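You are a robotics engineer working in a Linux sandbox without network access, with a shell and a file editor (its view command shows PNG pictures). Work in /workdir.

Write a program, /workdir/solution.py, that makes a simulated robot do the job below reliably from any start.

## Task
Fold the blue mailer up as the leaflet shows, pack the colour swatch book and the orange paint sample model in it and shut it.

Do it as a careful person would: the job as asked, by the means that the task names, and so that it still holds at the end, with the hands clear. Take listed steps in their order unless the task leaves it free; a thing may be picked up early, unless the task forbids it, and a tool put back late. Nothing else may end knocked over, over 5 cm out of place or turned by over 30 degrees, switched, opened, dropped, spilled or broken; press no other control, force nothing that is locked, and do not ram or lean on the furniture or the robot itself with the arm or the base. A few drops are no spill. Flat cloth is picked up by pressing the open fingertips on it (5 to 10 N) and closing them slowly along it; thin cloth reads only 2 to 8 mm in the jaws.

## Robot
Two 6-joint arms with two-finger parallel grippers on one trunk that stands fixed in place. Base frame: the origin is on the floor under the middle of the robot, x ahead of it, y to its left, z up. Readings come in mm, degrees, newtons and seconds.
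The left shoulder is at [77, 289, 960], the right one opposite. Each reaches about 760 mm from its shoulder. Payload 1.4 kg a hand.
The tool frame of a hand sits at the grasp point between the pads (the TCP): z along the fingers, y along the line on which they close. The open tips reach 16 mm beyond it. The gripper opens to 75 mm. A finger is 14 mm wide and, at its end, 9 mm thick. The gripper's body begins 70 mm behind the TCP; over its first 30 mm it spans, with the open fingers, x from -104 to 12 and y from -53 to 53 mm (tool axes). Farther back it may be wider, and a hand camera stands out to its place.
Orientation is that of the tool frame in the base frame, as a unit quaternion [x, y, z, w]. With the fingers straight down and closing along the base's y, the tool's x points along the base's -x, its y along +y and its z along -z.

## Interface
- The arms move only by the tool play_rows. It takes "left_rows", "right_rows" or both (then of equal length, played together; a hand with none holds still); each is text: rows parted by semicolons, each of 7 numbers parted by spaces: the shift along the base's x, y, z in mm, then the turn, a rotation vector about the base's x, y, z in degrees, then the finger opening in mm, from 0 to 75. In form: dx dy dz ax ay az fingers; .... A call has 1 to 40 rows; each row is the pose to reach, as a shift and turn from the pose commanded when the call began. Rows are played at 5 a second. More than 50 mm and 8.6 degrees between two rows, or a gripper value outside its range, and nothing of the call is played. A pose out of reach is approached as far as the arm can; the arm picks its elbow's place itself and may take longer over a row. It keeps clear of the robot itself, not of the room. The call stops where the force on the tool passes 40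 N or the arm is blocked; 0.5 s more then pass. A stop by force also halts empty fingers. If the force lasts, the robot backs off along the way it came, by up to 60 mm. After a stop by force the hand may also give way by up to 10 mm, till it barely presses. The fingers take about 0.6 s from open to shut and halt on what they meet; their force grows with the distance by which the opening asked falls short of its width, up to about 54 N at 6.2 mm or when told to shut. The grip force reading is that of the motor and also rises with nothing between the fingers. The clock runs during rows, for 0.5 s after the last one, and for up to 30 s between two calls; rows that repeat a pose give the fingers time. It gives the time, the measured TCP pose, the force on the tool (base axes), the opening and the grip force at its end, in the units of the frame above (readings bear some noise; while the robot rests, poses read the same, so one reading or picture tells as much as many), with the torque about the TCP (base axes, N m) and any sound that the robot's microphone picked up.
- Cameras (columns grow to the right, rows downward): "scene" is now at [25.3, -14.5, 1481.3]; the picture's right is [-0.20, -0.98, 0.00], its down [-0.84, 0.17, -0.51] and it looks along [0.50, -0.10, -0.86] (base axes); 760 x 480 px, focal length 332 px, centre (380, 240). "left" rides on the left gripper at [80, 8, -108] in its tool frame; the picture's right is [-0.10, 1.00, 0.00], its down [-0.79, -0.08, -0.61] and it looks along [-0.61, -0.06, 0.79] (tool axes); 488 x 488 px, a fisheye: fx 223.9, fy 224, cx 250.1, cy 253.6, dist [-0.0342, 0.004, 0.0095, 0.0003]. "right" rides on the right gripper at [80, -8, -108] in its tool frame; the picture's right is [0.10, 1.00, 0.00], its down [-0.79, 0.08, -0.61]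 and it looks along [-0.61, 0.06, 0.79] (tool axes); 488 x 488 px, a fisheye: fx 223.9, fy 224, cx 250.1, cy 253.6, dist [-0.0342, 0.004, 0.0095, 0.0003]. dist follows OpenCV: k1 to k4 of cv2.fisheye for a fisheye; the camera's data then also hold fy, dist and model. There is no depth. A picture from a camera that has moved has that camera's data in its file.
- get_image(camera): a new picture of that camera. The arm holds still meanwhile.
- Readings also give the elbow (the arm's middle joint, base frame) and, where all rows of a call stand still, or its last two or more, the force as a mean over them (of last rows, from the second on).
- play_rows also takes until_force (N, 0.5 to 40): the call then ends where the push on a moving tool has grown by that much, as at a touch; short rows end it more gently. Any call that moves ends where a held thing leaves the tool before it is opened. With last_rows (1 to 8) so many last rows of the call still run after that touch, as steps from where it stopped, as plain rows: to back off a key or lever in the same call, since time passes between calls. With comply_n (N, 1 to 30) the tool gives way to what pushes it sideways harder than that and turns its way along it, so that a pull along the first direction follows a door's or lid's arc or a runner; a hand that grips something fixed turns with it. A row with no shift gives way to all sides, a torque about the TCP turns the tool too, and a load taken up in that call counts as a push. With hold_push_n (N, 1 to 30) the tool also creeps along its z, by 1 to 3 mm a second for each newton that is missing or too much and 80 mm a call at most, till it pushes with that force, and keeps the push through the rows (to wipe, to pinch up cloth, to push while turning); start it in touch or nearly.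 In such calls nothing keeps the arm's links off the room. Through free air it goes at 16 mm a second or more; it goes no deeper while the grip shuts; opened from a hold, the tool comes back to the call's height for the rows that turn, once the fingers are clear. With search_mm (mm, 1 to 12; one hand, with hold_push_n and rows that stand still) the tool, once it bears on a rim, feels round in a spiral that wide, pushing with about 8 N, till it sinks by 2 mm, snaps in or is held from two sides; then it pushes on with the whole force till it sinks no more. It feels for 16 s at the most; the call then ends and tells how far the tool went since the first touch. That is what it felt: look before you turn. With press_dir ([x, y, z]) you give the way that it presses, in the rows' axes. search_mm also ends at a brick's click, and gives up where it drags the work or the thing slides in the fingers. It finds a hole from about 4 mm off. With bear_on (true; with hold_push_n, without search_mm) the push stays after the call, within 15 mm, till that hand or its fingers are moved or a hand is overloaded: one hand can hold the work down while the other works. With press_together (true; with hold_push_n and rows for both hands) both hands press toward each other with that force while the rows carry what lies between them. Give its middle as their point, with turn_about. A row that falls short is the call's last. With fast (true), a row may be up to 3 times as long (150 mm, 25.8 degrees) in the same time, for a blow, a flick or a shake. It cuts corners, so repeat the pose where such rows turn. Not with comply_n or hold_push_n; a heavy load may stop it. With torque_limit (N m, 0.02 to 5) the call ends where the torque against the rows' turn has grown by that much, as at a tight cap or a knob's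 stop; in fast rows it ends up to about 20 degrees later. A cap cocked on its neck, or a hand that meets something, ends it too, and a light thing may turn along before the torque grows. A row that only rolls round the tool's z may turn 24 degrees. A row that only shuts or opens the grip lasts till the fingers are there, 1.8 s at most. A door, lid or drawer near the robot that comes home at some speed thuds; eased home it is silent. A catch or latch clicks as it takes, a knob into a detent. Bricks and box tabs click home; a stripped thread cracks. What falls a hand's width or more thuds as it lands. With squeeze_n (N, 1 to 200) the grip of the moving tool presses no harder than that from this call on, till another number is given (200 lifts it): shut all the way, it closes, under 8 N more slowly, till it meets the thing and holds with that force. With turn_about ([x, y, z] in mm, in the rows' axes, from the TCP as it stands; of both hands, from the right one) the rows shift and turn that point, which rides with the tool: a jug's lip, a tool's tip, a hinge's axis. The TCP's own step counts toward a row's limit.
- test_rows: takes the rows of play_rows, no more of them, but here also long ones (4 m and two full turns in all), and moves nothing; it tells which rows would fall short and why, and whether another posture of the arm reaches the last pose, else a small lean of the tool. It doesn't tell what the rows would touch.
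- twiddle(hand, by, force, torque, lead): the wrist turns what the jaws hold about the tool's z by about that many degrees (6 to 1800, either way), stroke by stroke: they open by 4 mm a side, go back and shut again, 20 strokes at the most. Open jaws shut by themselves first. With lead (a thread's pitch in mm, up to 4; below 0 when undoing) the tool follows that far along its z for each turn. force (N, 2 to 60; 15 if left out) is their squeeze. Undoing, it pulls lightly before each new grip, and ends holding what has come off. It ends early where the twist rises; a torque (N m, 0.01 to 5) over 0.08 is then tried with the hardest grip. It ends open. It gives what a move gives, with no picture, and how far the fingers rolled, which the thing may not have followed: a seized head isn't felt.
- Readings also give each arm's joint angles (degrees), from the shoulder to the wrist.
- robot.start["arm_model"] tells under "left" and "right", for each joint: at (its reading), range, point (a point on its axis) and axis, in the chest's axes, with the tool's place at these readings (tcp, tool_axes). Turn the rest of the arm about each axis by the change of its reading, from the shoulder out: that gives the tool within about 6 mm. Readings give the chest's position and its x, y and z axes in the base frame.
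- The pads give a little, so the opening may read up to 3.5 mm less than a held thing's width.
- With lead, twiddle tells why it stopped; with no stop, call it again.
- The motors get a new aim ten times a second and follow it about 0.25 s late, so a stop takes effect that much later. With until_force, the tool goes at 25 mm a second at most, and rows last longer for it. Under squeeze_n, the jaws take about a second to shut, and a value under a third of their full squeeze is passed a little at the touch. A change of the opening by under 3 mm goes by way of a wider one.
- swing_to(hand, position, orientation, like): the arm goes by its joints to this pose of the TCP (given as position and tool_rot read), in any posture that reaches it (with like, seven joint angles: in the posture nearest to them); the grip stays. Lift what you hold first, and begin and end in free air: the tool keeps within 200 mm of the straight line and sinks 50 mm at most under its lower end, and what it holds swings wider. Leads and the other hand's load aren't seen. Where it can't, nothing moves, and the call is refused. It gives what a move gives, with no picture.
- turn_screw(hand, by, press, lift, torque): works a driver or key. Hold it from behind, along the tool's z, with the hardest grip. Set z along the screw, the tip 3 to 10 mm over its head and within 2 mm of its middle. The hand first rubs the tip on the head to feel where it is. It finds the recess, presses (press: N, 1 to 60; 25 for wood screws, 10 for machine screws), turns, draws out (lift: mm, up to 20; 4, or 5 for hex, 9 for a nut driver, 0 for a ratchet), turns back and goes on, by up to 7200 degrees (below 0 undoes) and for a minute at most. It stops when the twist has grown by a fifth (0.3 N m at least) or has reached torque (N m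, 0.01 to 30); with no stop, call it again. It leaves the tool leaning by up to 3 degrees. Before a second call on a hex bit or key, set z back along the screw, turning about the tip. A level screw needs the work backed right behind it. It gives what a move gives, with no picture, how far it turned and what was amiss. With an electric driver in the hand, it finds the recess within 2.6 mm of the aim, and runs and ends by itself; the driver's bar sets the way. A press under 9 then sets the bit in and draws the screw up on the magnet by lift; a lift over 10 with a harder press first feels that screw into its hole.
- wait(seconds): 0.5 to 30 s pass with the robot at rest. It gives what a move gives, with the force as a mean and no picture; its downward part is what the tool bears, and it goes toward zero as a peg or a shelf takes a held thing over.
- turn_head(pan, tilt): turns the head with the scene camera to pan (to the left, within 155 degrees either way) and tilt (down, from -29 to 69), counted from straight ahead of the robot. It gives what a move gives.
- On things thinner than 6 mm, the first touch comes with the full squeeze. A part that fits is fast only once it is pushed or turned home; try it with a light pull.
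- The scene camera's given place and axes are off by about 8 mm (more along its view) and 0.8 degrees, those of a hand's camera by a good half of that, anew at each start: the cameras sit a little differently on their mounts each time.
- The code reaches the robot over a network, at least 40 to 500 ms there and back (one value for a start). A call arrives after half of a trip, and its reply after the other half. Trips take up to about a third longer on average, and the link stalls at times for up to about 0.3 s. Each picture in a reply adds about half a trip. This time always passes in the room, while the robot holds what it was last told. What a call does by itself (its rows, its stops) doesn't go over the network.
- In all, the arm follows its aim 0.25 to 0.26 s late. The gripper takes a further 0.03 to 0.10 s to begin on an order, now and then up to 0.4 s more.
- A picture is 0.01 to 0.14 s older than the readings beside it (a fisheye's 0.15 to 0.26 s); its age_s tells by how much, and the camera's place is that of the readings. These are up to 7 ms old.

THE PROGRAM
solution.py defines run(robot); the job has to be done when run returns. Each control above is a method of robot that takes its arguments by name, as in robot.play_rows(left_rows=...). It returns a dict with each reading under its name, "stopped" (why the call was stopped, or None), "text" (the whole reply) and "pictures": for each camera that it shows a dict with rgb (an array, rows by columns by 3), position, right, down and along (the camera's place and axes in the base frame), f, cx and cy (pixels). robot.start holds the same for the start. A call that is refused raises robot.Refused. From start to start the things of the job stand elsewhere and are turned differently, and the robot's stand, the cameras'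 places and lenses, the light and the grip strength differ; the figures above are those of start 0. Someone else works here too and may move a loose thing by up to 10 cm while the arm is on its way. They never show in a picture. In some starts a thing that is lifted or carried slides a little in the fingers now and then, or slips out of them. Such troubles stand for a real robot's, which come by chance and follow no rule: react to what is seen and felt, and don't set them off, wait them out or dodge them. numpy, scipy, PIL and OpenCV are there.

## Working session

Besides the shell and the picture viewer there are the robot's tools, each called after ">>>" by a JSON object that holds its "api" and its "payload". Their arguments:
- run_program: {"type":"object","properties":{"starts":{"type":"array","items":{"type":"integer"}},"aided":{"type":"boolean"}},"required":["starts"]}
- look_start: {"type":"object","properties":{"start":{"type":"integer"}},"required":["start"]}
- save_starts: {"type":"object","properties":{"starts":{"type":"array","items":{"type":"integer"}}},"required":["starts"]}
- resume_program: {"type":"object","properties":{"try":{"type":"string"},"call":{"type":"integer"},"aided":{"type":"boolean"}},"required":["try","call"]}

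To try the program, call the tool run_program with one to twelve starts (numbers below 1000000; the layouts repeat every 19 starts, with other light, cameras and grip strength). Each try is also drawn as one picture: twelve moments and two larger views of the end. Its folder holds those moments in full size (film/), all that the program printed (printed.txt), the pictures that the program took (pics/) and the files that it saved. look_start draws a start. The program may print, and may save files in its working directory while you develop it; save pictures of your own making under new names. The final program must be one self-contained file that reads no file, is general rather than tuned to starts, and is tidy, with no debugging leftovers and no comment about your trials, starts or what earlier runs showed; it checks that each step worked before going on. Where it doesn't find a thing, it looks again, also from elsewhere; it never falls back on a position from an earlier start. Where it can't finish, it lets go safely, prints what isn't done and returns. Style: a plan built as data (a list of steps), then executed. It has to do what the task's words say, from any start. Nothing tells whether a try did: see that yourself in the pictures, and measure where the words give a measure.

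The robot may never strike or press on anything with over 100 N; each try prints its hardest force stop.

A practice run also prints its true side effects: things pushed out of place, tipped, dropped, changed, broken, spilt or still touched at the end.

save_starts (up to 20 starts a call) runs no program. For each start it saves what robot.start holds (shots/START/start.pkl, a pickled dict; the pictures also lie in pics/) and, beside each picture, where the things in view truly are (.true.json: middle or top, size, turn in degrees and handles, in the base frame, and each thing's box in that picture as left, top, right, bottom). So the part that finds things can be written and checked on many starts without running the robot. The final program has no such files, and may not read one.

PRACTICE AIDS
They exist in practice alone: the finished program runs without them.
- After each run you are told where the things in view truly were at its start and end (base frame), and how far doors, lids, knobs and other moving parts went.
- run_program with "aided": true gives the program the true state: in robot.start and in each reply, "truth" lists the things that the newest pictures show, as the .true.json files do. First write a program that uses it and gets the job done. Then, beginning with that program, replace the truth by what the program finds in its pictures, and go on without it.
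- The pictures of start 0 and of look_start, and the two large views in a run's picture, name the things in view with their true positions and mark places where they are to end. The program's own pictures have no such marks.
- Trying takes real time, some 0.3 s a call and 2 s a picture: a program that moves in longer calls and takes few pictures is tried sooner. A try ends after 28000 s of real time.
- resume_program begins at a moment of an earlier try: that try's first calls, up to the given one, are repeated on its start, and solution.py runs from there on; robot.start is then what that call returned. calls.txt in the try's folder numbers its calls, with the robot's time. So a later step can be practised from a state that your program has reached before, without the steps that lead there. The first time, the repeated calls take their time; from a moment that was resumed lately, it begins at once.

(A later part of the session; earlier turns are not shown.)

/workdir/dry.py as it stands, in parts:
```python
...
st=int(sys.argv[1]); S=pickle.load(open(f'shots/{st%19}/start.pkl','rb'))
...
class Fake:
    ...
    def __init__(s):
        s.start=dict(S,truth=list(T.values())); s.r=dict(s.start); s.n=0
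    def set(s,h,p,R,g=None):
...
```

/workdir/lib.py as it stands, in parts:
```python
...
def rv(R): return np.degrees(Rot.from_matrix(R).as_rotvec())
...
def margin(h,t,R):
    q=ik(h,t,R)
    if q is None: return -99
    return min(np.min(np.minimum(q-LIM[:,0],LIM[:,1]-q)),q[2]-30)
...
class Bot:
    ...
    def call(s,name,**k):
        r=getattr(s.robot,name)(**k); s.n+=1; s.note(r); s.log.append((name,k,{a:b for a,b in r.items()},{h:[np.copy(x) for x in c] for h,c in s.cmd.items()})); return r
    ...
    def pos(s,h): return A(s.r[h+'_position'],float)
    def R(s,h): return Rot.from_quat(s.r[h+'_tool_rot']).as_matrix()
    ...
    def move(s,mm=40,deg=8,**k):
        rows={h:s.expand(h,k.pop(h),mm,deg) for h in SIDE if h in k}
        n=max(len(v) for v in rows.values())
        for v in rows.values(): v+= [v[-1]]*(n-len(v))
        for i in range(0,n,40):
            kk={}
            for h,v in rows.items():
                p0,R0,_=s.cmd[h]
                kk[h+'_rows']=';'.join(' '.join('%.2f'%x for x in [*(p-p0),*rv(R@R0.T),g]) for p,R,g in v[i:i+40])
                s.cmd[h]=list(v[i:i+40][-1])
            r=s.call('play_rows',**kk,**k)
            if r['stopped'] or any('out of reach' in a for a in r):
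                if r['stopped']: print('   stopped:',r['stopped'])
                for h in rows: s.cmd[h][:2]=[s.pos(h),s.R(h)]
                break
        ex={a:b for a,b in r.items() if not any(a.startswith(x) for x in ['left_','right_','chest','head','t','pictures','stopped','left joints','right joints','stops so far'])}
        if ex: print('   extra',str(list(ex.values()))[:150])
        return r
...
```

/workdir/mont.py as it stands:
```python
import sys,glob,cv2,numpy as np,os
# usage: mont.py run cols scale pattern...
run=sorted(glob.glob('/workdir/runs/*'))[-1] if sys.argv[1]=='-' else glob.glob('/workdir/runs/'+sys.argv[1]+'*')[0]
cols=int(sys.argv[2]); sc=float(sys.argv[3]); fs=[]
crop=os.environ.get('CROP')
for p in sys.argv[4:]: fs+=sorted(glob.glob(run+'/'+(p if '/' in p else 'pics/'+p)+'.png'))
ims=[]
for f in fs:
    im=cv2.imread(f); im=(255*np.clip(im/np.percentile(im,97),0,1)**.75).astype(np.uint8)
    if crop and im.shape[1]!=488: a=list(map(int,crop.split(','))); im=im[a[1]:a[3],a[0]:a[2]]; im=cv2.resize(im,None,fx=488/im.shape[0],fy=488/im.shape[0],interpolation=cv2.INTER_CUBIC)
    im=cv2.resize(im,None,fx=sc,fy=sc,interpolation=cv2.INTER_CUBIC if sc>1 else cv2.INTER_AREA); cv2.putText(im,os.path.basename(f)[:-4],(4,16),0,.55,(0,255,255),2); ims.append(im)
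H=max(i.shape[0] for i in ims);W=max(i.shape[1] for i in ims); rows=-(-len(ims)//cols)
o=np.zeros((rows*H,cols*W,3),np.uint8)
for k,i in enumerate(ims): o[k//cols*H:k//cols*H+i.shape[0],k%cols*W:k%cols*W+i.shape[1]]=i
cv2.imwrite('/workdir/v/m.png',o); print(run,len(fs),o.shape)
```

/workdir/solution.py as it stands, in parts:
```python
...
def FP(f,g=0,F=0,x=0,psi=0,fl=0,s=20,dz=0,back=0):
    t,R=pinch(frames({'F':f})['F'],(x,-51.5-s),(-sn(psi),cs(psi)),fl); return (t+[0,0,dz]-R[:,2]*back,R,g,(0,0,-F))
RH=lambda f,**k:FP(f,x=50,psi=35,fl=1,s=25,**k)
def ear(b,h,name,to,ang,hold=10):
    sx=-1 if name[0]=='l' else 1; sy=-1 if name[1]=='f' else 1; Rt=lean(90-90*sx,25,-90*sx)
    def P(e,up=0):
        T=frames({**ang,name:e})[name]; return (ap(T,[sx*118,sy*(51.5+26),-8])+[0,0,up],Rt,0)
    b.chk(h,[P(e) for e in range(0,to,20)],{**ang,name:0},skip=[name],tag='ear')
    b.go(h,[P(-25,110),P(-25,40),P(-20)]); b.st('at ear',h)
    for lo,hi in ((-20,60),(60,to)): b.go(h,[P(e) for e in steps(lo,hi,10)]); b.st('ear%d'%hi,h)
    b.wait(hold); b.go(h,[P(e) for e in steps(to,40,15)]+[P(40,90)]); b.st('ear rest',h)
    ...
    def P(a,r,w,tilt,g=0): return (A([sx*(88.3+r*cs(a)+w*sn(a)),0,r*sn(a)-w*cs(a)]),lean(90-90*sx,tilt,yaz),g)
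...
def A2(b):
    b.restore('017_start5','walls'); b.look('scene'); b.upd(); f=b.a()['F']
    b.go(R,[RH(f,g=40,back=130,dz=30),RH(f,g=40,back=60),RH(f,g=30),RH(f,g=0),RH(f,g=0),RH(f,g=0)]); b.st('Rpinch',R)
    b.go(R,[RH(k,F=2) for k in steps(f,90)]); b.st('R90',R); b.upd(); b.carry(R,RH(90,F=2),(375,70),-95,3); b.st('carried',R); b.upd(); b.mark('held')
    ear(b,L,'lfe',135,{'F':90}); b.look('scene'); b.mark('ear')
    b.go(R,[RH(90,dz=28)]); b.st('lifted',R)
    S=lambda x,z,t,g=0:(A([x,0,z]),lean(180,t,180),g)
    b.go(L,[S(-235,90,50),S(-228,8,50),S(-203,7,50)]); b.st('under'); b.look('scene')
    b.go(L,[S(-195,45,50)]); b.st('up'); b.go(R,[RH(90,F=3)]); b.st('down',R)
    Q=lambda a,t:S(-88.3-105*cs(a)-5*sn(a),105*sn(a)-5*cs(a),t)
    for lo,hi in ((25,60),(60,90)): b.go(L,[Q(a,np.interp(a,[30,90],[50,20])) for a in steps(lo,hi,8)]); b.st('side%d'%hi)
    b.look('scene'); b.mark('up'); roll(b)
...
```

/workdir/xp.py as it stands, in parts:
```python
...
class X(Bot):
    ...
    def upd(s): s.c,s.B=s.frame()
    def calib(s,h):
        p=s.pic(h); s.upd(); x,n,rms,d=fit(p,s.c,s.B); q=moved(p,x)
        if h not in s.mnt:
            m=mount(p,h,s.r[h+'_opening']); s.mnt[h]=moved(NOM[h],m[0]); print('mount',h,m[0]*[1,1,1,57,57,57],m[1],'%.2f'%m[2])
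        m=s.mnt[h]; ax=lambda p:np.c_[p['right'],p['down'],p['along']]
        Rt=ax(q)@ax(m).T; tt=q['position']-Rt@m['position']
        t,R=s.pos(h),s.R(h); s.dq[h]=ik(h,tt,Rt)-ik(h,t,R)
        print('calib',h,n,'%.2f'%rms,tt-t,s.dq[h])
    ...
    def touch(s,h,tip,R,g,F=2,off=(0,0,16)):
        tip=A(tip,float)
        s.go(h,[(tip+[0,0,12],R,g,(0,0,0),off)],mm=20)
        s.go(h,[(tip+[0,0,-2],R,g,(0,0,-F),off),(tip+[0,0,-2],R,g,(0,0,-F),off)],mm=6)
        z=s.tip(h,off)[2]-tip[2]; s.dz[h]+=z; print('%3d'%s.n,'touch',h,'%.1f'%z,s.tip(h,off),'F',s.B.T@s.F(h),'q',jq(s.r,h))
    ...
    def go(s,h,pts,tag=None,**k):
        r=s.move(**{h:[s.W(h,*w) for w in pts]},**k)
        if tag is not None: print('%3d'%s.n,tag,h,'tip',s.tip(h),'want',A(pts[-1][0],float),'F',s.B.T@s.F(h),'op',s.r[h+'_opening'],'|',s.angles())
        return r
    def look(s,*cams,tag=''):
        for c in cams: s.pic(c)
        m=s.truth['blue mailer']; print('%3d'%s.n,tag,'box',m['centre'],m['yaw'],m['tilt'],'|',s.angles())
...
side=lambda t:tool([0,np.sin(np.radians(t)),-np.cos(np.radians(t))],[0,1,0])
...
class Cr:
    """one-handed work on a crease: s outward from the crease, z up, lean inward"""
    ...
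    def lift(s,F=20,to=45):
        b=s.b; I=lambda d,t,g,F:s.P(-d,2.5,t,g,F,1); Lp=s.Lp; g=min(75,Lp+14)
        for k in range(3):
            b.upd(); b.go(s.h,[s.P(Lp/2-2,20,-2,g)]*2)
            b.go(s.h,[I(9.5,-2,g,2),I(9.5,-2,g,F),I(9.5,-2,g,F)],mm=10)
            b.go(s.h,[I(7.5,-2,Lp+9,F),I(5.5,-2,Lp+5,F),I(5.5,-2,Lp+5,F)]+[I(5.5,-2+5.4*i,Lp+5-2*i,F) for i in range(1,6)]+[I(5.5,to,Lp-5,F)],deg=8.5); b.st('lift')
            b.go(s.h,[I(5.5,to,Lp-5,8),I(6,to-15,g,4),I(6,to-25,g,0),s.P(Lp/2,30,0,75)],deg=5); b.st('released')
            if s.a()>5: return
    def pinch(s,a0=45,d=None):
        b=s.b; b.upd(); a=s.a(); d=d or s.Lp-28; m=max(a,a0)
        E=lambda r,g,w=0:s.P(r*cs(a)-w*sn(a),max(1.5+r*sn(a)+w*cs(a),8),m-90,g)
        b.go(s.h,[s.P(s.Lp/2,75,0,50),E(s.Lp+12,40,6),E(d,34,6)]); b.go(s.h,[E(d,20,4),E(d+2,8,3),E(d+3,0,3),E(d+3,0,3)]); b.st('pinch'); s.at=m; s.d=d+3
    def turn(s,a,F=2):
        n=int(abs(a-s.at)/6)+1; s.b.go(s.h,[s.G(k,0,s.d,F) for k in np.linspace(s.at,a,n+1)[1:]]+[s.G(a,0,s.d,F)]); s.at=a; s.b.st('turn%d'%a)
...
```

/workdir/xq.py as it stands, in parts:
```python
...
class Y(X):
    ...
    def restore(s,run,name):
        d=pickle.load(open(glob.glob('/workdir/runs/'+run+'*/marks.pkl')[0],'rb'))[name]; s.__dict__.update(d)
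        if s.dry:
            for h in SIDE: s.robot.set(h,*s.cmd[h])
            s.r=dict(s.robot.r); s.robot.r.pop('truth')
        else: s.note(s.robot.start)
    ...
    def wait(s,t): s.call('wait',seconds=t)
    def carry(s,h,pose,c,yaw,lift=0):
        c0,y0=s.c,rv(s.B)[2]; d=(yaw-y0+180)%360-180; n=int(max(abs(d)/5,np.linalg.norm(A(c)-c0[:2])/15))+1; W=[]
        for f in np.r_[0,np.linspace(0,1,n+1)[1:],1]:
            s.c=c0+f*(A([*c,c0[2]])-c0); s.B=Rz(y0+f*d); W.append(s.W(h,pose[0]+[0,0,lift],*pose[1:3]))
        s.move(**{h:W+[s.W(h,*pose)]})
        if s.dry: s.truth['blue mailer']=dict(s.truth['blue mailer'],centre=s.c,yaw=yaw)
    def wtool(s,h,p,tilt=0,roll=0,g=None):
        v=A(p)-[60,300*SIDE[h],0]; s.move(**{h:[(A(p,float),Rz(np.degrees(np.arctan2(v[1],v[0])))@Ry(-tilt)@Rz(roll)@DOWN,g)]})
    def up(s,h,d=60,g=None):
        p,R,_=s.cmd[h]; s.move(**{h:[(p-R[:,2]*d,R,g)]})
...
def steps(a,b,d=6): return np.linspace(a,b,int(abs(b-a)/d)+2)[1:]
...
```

View /workdir/runs/018_start5/film.png

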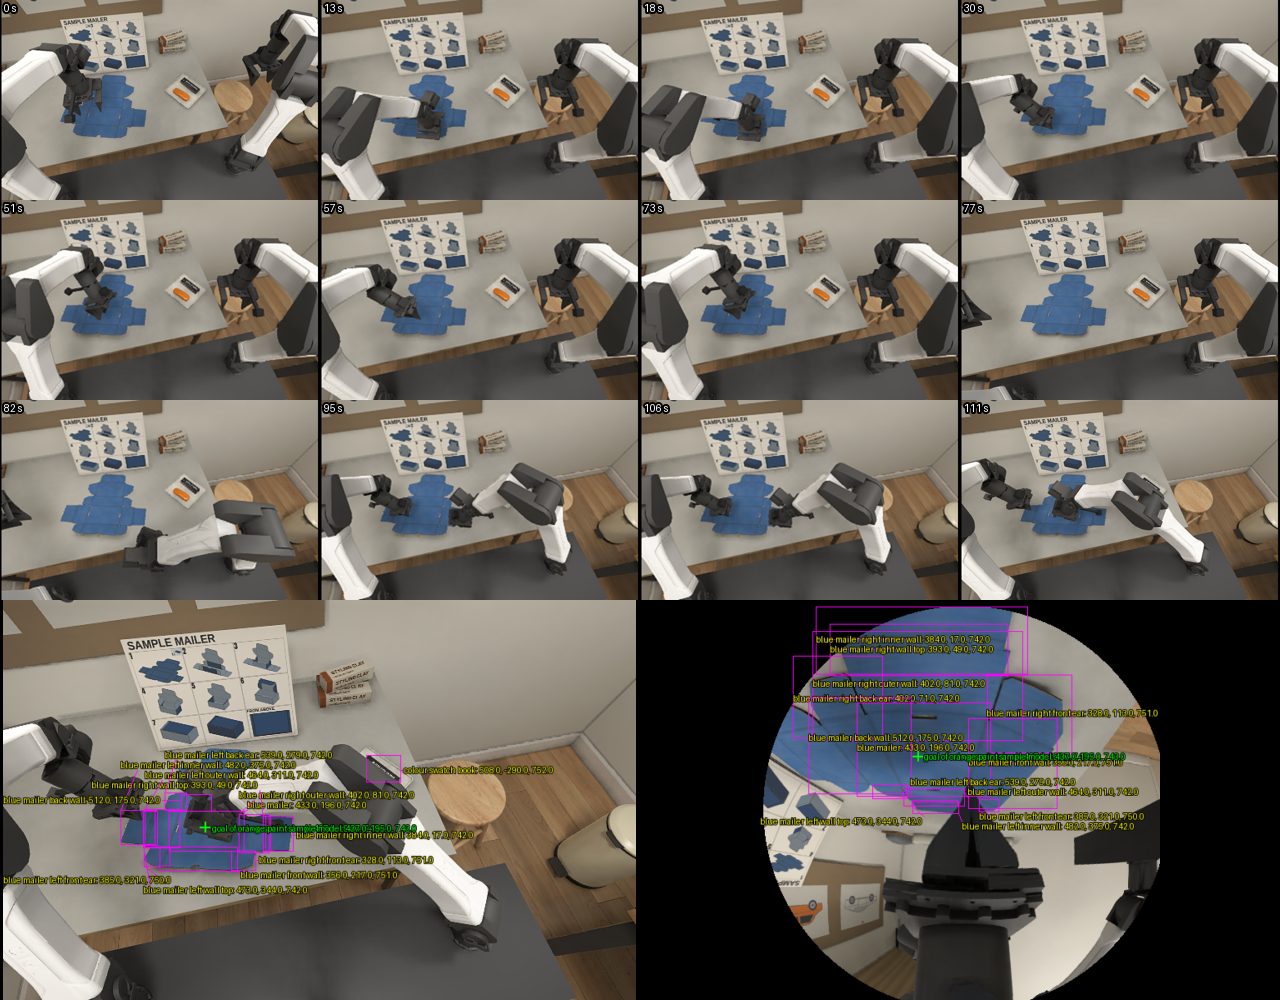

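```bash
cd /workdir; python3 - <<'E'
s=open('lib.py').read()
a=s.index("        for i in range(0,n,40):"); z=s.index("        ex={a:b")
s=s[:a]+'''        i=0
        while i<n:
            kk={}
            for h,v in rows.items():
                p0,R0,_=s.cmd[h]
                kk[h+'_rows']=';'.join(' '.join('%.2f'%x for x in [*(p-p0),*rv(R@R0.T),g]) for p,R,g in v[i:i+40])
                s.cmd[h]=list(v[i:i+40][-1])
            r=s.call('play_rows',**kk,**k); j=i; i+=40
            if r['stopped'] or any('out of reach' in a for a in r):
                for h in rows: s.cmd[h][:2]=[s.pos(h),s.R(h)]
                key=[a for a in r if a.startswith('stopped in row')]
                if key and 'left the tool' in str(r[key[0]]):
                    i=min(n-1,j+int(key[0].split()[3])-1); print('   (left the tool, row %d)'%i)
                    return s.move(mm=45,deg=8.5,**{h:v[i:] for h,v in rows.items()},**k)
                if r['stopped']: print('   stopped:',r['stopped'])
                break
'''+s[z:]
open('lib.py','w').write(s)
s=open('solution.py').read()
s=s.replace("    b.restore('017_start5','walls'); b.look('scene'); b.upd(); f=b.a()['F']\n","""    b.wtool(R,(300,-250,950)); b.wtool(R,(400,-50,900),20); b.calib(R); b.wtool(R,(250,-350,950))
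    c=Cr(b,'front wall',(-35,-51.5),(0,-1),61,flip=0)
    b.go(L,[c.P(30,60,0,75)]); b.calib(L); p=c.P(-9,1.25,-2,75,0,1); b.touch(L,p[0],p[1],75,off=p[4]); b.dz[L]-=1.25
    c.lift(); c.pinch(d=20); b.dz[L]+=1.25; c.turn(90,0); P=lambda *a,**k:FP(*a,x=-35,s=23,**k)
    b.go(L,[P(k,F=1) for k in steps(90,140)]); b.wait(10); b.st('over'); b.go(L,[P(k) for k in steps(140,75)])
    b.carry(L,P(75),(415,50),-95,3); b.go(L,[P(75,g=40)]*3); b.up(L,90); b.wtool(L,(300,350,950)); b.look('scene'); b.st('rest'); b.upd(); f=75 if b.dry else b.a()['F']
""").replace("b.carry(R,RH(90,F=2),(375,70),-95,3); b.st('carried',R); b.upd(); ","")
s=s.replace("P(-25,110),P(-25,40)","P(-25,80),P(-25,40)").replace("S(-235,90,50),","S(-225,70,35),")
open('solution.py','w').write(s)
E
python3 dry.py 0
```

```text
call 21 -99 left [374.6 -15.3 763.4] None
call 22 -3 left [396.9  19.1 751.4] [ 52.5  85.6  27.5  85.4 131.8  26.6]
call 32 -99 right [523.1 -88.5 912.8] None
call 33 -99 right [491.   -9.  778.8] None
call 40 -99 right [494.6  -3.4 807.4] None
call 41 -9 left [271.5 202.8 751.7] [ -4.   56.6 177.2 -97.4  62.5  64.1]
call 43 0 left [299.2 184.9 788.7] [  3.3  26.  175.1 -67.1  67.7  69.8]
call 44 -99 right [494.6  -3.4 779.4] None
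BAD 61 calls 102 s
```

```bash
cd /workdir; sed -i "s/s.r=dict(s.start); s.n=0/s.r=dict(S); s.n=0/" dry.py; sed -i "s/; s.robot.r.pop('truth')//" xq.py; cat > /tmp/t.py <<'E'
import sys; sys.path.insert(0,'/workdir')
from xq import *
for st in range(19):
    m=[t for t in json.load(open(f'shots/{st}/pics/000_scene.true.json'))['things'] if t['name']=='blue mailer']
    if not m: m=[t for c in ('left','right') for t in json.load(open(f'shots/{st}/pics/000_{c}.true.json'))['things'] if t['name']=='blue mailer']
    m=m[0]; B=Rz(m['yaw']); c=A(m['centre']); o=[]
    for h in SIDE:
     for x in (-65,-35,35,65):
      for fl in (0,1):
        mm=99
        for y,z,ln in ((-80,0,0),(-72,15,35),(-70,15,-45),(-51,23,0)):
            Rt=B@side(-ln)@Rz(180*fl); t=c+B@[x,y,z]-16*Rt[:,2]; mm=min(mm,margin(h,t,Rt))
            if mm>0: mm=min(mm,(min(l[0] for l in fk(h,ik(h,t,Rt),1)[2][2:])-205)/2)
        if mm>0: o.append('%s%d/%d:%d'%(h[0],x,fl,mm))
    print(st,m['centre'][:2],m['yaw'],*o)
E
python3 /tmp/t.py
```

```text
0 [473.0, 72.0] -33.0 l-65/0:14 l-35/0:1
1 [414.0, 288.0] 150.0
2 [333.0, 200.0] -67.0
3 [411.0, 312.0] -73.0 l35/0:2 l65/0:9
4 [452.0, 178.0] -66.0 l-65/0:13 l-35/0:10
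5 [428.0, 197.0] -106.0 l-65/1:6 l-35/1:2
6 [481.0, 114.0] -77.0
7 [377.0, 293.0] -120.0 l-65/1:18 l-35/1:11
8 [421.0, 258.0] -178.0 l-65/1:14 l-35/1:21 l35/1:32 l65/1:35
9 [462.0, 254.0] -53.0 l-65/0:15 l-35/0:12 l35/0:1
10 [439.0, 159.0] -115.0 l-65/0:3 l-35/0:0 l-35/1:1 l35/1:3
11 [512.0, 85.0] 43.0
12 [490.0, 245.0] -73.0 l-65/0:0 l-65/1:5 l-35/1:4
13 [310.0, 294.0] -123.0
14 [427.0, 276.0] -70.0 l-35/0:1 l35/0:9 l65/0:6
15 [366.0, 271.0] -47.0 l-35/0:10 l35/0:27 l65/0:24
16 [379.0, 108.0] -80.0
17 [429.0, 126.0] 138.0
18 [461.0, 132.0] -63.0 l-65/0:12 l-35/0:8
```

```bash
cd /workdir; sed -i 's/(-35,-51.5)/(-55,-51.5)/; s/x=-35,s=23/x=-55,s=23/; s/c.lift(); c.pinch/c.lift(to=38); c.pinch/; s/    b.go(L,\[P(k,F=1) for k in steps(90,140)\])/    b.carry(L,P(90),(450,170),-25,3); b.go(L,[P(k,F=1) for k in steps(90,140)])/; s/(415,50),-95/(420,50),-92/' solution.py; python3 dry.py 4
```

```text
dry ok 62 calls 104 s
```

>>> {"api": "run_program", "payload": {"starts": [4], "aided": true}}

```text
start 4: the program ran to its end; ended at 113 s after 54 calls; force stops 0; side effects: none; picture: runs/019_start4/film.png
truly, at the start (base frame, mm): blue mailer middle [452.0, 178.0, 741.0], turned -66.0 degrees; colour swatch book middle [567.0, -295.0, 752.0], turned -179.0 degrees; blue mailer inside top [456.0, 180.0, 743.0], turned -66.0 degrees; orange paint sample model middle [562.0, -219.0, 753.0], turned -174.0 degrees; blue mailer front wall middle [377.0, 145.0, 741.0], turned to 0.0 degrees (shut 90.0, open 0.0); blue mailer left front ear middle [335.0, 243.0, 741.0], turned to -0.0 degrees (shut 90.0, open 0.0); blue mailer right front ear middle [422.0, 47.0, 741.0], turned to -0.0 degrees (shut 90.0, open 0.0); blue mailer left outer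 wall middle [404.0, 287.0, 741.0], turned to -0.0 degrees (shut 90.0, open 0.0); blue mailer left wall top middle [390.0, 318.0, 741.0], turned to -0.0 degrees (shut 90.0, open 0.0); blue mailer right outer wall middle [501.0, 69.0, 741.0], turned to -0.0 degrees (shut 90.0, open 0.0); blue mailer back wall middle [527.0, 211.0, 741.0], turned to -0.0 degrees (shut 90.0, open 0.0); blue mailer left inner wall middle [376.0, 348.0, 741.0], turned to -0.0 degrees (shut 90.0, open 0.0); blue mailer left back ear middle [482.0, 309.0, 741.0], turned to 0.0 degrees (shut 90.0, open 0.0); blue mailer right wall top middle [514.0, 38.0, 741.0], turned to -0.0 degrees (shut 90.0, open 0.0); blue mailer right back ear middle [569.0, 113.0, 741.0], turned to 0.0 degrees (shut 90.0, open 0.0); blue mailer right inner wall middle [528.0, 8.0, 741.0], turned to -0.0 degrees (shut 90.0, open 0.0)
truly, at the end (base frame, mm): blue mailer middle [453.0, 64.0, 742.0], turned -87.0 degrees; colour swatch book middle [567.0, -295.0, 752.0], turned -179.0 degrees; blue mailer inside top [457.0, 64.0, 743.0], turned -87.0 degrees; orange paint sample model middle [562.0, -219.0, 753.0], turned -174.0 degrees; blue mailer right front ear middle [403.0, -46.0, 770.0], turned to 0.1 degrees (shut 90.0, open 0.0); blue mailer front wall middle [398.0, 61.0, 771.0], turned to 83.0 degrees (shut 90.0, open 0.0); blue mailer right outer wall middle [459.0, -55.0, 742.0], turned to -0.0 degrees (shut 90.0, open 0.0); blue mailer left front ear middle [394.0, 169.0, 770.0], turned to 1.3 degrees (shut 90.0, open 0.0); blue mailer right wall top middle [461.0, -89.0, 742.0], turned to 0.0 degrees (shut 90.0, open 0.0); blue mailer left outer wall middle [448.0, 183.0, 742.0], turned to 0.8 degrees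 (shut 90.0, open 0.0); blue mailer left wall top middle [446.0, 217.0, 742.0], turned to 0.0 degrees (shut 90.0, open 0.0); blue mailer right inner wall middle [462.0, -122.0, 742.0], turned to -0.0 degrees (shut 90.0, open 0.0); blue mailer left back ear middle [529.0, 175.0, 742.0], turned to 1.2 degrees (shut 90.0, open 0.0); blue mailer right back ear middle [539.0, -40.0, 742.0], turned to 0.2 degrees (shut 90.0, open 0.0); blue mailer left inner wall middle [445.0, 250.0, 743.0], turned to 0.0 degrees (shut 90.0, open 0.0); blue mailer back wall middle [535.0, 68.0, 742.0], turned to -0.1 degrees (shut 90.0, open 0.0)
truly, parts that move: blue mailer front wall turns from 90 (shut) to 0 (open) degrees: 0 at the start, 0 to 139.9 on the way, 83 at the end; blue mailer left front ear turns from 90 (shut) to 0 (open) degrees: -0 at the start, -7.1 to 10.2 on the way, 1.3 at the end; blue mailer right front ear turns from 90 (shut) to 0 (open) degrees: -0 at the start, -7.1 to 0.1 on the way, 0.1 at the end; blue mailer left outer wall turns from 90 (shut) to 0 (open) degrees: -0 at the start, -0.3 to 1.8 on the way, 0.8 at the end; blue mailer left wall top turns from 90 (shut) to 0 (open) degrees: -0 at the start, -0 to 0.1 on the way, 0 at the end; blue mailer right outer wall turns from 90 (shut) to 0 (open) degrees: -0 at the start, -0 to 0.2 on the way, -0 at the end; blue mailer back wall turns from 90 (shut) to 0 (open) degrees: -0 at the start, -0.1 to 1.1 on the way, -0.1 at the end; blue mailer left inner wall turns from 90 (shut) to 0 (open) degrees: -0 at the start, -0 to -0 on the way, 0 at the end
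```

```bash
cd /workdir; ./lg 1 6
```

```text
/workdir/runs/019_start4
11 lift l tip -57 -73 22 F -2 -4 20 op 56 box -0 -1 -0 y0 t0 | F=43 
12 released l tip -56 -82 29 F 2 1 -1 op 75 box 0 0 1 y0 t0 | F=17 
14 pinch l tip -54 -62 29 F -0 0 5 op 2 box 1 28 -0 y-1 t0 | F=37 
15 turn90 l tip -54 -29 46 F -2 -0 8 op 2 box 0 30 1 y-1 t1 | F=81 
18 over l tip -57 -35 30 F -2 0 5 op 2 box -3 -15 -0 y2 t0 | F=140 rfe=-7 lfe=-7 
 24 box [451.0, 60.0, 742.0] -89.0 0 | FW=66 LBE=1 LFE=-1 LLW=1 RFE=-1
24 rest l tip -296 -130 190 F -1 0 -0 op 40 box -11 31 1 y2 t0 | F=66 
25 Rpinch r tip 52 -62 23 F 1 -0 0 op 2 box -1 1 1 y1 t0 | F=67 
26 R90 r tip 51 -53 23 F 1 -1 1 op 2 box -4 0 1 y1 t0 | F=90 
MARK held 26
27 at ear l tip -113 -69 28 F 0 0 1 op 0 box 0 0 1 y0 t0 | F=90 
28 ear60 l tip -114 -47 24 F -1 -5 2 op 0 box 5 11 1 y-2 t0 | F=90 lfe=10 
29 ear135 l tip -103 -42 23 F -8 -2 5 op 0 box 13 17 1 y-3 t0 | F=90 lfe=10 
31 ear rest l tip -115 -38 113 F -1 -0 -2 op 0 box 9 12 1 y-2 t1 | F=90 
 32 box [463.0, 55.0, 742.0] -90.0 1 | FW=90 LBE=1 LFE=1 LLW=1
MARK ear 32
33 lifted r tip 53 -53 45 F 1 -0 -1 op 2 box 1 1 18 y0 t4 | F=87 
34 under l tip -214 1 5 F -2 -1 -0 op 0 box 6 2 16 y0 t4 | F=87 
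 35 box [453.0, 58.0, 757.0] -88.0 4 | BW=1 FW=87 LBE=1 LFE=1 LLW=1
36 up l tip -196 0 42 F -1 1 -1 op 0 box 6 1 16 y0 t5 | F=87 
37 down r tip 55 -52 24 F 2 -3 2 op 2 box 1 3 1 y1 t1 | F=91 
38 side60 l tip -145 -1 86 F 1 -3 -1 op 0 box 0 3 1 y1 t1 | F=91 
39 side90 l tip -94 -1 103 F -1 -4 -1 op 0 box 0 3 1 y1 t0 | F=91 
 40 box [454.0, 64.0, 742.0] -87.0 0 | FW=91 LBE=1 LFE=1 LLW=1 LOW=1
MARK up 40
41 roll45 l tip -73 2 92 F 1 2 1 op 34 box 0 2 1 y1 t0 | F=91 
42 roll90 l tip -68 0 64 F -1 -1 -1 op 49 box 0 2 1 y1 t0 | F=91 
 44 box [453.0, 64.0, 742.0] -87.0 0 | FW=91 LBE=1 LFE=1 LLW=1 LOW=1
45 roll125 l tip -68 0 42 F 1 2 1 op 42 box 0 2 1 y1 t0 | F=91 
46 roll155 l tip -77 0 27 F 1 0 0 op 25 box 0 2 1 y1 t0 | F=91 
47 roll175 l tip -85 -0 20 F -0 -1 -1 op 11 box 0 2 1 y1 t0 | F=91 
 49 box [453.0, 64.0, 742.0] -87.0 0 | FW=91 LBE=1 LFE=1 LLW=1 LOW=1
50 squeeze l tip -84 -0 20 F 0 1 0 op 0 box 0 2 1 y1 t0 | F=91 
MARK sq 50
51 let go l tip -86 -2 96 F 0 -2 -1 op 40 box 0 2 1 y1 t0 | F=91 
52 R open r tip 52 -52 24 F 0 0 -0 op 40 box 0 2 1 y1 t0 | F=83 
 54 box [453.0, 64.0, 742.0] -87.0 0 | FW=83 LBE=1 LFE=1 LLW=1 LOW=1
MARK one 54
12:10
```

```bash
cd /workdir; cat > frc.py <<'E'
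import sys,glob; from xq import *
l=pickle.load(open(glob.glob('runs/'+sys.argv[1]+'*/log.pkl')[0],'rb')); h=sys.argv[2]
for i in map(int,sys.argv[3:]):
    n,k,r,c=l[i-1]; q=ik(h,*c[h][:2]); qm=ik(h,A(r[h+'_position']),Rot.from_quat(r[h+'_tool_rot']).as_matrix()); J=jac(h,qm,(0,0,16))
    w=np.linalg.solve(J.T,KP*np.radians(q-qm)); m=[t for t in r['truth'] if t['name']=='blue mailer'][0]; B=Rz(m['yaw'])
    print(i,n,'dq',q-qm,'exerts F',B.T@w[:3],'M(Ncm)',B.T@w[3:]*100,'| read F',-B.T@A(r.get(h+'_mean force',r[h+'_force'])),'M',-B.T@A(r[h+'_torque'])*100)
E
python3 frc.py 019 left 15 16 17 18 19 27 28 29 30 34;python3 frc.py 019 right 26 28 29 30; python3 frc.py 017_start5 left 16 17 19 20 21
```

```text
15 play_rows dq [-0.4  2.7  0.9  0.3 -5.6  0.1] exerts F [ 2.8  4.8 -9.3] M(Ncm) [-168.5   56.2   28.2] | read F [ 1.8  0.1 -8.3] M [-33.1 -29.4   2. ]
16 play_rows dq [ 0.7  2.9  0.8 -3.4 -6.8  2.4] exerts F [  5.5  -3.2 -11.2] M(Ncm) [-37.4 125.6  36.9] | read F [  0.   -2.6 -12.8] M [-41.5 -39.1  17. ]
17 play_rows dq [ 0.1  1.9 -0.  -3.4  1.1 -1.3] exerts F [ 6.4  3.1 -7.5] M(Ncm) [-145.5  119.5 -123.8] | read F [ 4.5  0.6 -6.9] M [-35.   13.4  -7. ]
18 wait dq [ 0.2  1.8  0.  -3.3  1.  -1.1] exerts F [ 6.   2.5 -7.3] M(Ncm) [-134.8  111.3 -113.6] | read F [ 2.3 -0.2 -5.3] M [-10.2   1.1  -1. ]
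19 play_rows dq [-0.8  3.4  1.4 -4.1  4.7 -1.1] exerts F [  3.2   3.1 -13.7] M(Ncm) [60.9 62.6 -7.1] | read F [  0.6   3.4 -13.4] M [ 25.2 -42.3 -16. ]
27 play_rows dq [-0.2  0.3  0.4 -0.5 -0.4 -0.4] exerts F [-1.3 -0.9 -1.9] M(Ncm) [ 32.4 -44.9   3.1] | read F [-0.2 -0.5 -1.2] M [ 4.9 -2.2 -5. ]
28 play_rows dq [ 0.1  0.2 -0.8 -3.6  0.4 -0. ] exerts F [ 1.9  4.8 -1.8] M(Ncm) [-64.2  28.9  -8.2] | read F [ 0.7  4.9 -1.5] M [-0. -7. 10.]
29 play_rows dq [ 2.   0.5 -0.8 -6.2 -4.  -0.3] exerts F [ 9.   2.9 -3.9] M(Ncm) [-13.7  72.2  -2.4] | read F [ 7.6  2.7 -4.9] M [-14.4  23.8   4. ]
30 wait dq [ 1.8  0.5 -0.9 -6.  -4.1 -0.2] exerts F [ 8.5  4.2 -3.8] M(Ncm) [-49.6  63.9  -7. ] | read F [ 7.1  2.8 -3.2] M [-7.2 10.9 -3. ]
34 play_rows dq [ 1.   0.3  0.1  0.2 -1.6  0.1] exerts F [ 2.7  1.6 -0.9] M(Ncm) [-27.9 -12.1 -36.6] | read F [2.1 0.7 0.5] M [-3.2 -6.9 -5. ]
26 play_rows dq [-0.1  0.7 -0.3  1.3  0.3  0.1] exerts F [-2.   5.  -1.2] M(Ncm) [-122.   -69.9   61.1] | read F [-1.   1.4 -0.7] M [ -3.4 -11.9   7. ]
28 play_rows dq [ 0.3  0.8 -0.2  2.1 -0.5 -0.5] exerts F [-3.4  4.9 -1.1] M(Ncm) [-137.4 -103.9   82.9] | read F [ 1.4 -2.5  0.1] M [ 2. -2. 26.]
29 play_rows dq [ 1.1  0.7 -0.1  2.  -0.6 -0.5] exerts F [-4.7  2.4 -0.9] M(Ncm) [ -87.3 -119.1   59.5] | read F [-3.8 -0.2 -2. ] M [  3. -59.  21.]
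30 wait dq [ 1.2  0.7  0.1  1.4 -0.8 -0.7] exerts F [-4.2  0.8 -1.7] M(Ncm) [-44.6 -85.8  41.2] | read F [-4.  -0.6 -1.8] M [  7.  -59.9  18. ]
16 play_rows dq [-0.5  2.5  2.2 -3.1  1.3  1.1] exerts F [ -6.9   5.5 -11.7] M(Ncm) [-165.1 -191.3   59.8] | read F [  0.6   1.2 -11.7] M [-12.3   7.4  25. ]
17 play_rows dq [-0.1 -0.   0.8 -2.5 -1.4  0.9] exerts F [ -6.3 -11.1  -1.3] M(Ncm) [  94.4 -114.2  440.8] | read F [ 2.9  1.9 -0.9] M [-20.1 -10.5  -9. ]
19 play_rows dq [ 0.2  0.1  0.8 -1.7 -0.5 -0.3] exerts F [-5.6 -6.5 -1.3] M(Ncm) [  51.8 -102.3  244.4] | read F [-0.1  0.5 -0.6] M [-10.7  -8.9  -3. ]
20 play_rows dq [ 0.1  0.3  0.2 -0.6 -0.7 -0.6] exerts F [-0.7 -0.6 -1.5] M(Ncm) [-29.4 -13.   15.4] | read F [ 1.5  2.  -0.4] M [-12.1  -4.3  -6. ]
21 play_rows dq [-0.2  0.6  0.1 -0.3 -0.7 -1.5] exerts F [ 0.4  2.7 -2.3] M(Ncm) [-124.     2.2  -59.5] | read F [ 2.5  2.9 -1.8] M [-19.7  -4.9  -5. ]
```

```bash
cd /workdir; ls runs/019_start4/pics | grep png | tr '\n' ' '; CROP=120,130,460,400 python3 mont.py 019 4 1 '*left' '04*scene' 
```

```text
000_left.png 000_right.png 000_scene.png 003_right.png 007_left.png 032_scene.png 043_scene.png 046_scene.png 052_scene.png 055_scene.png 056_left.png 060_scene.png 061_left.png 066_scene.png 067_left.png /workdir/runs/019_start4 7 (976, 2460, 3)
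```

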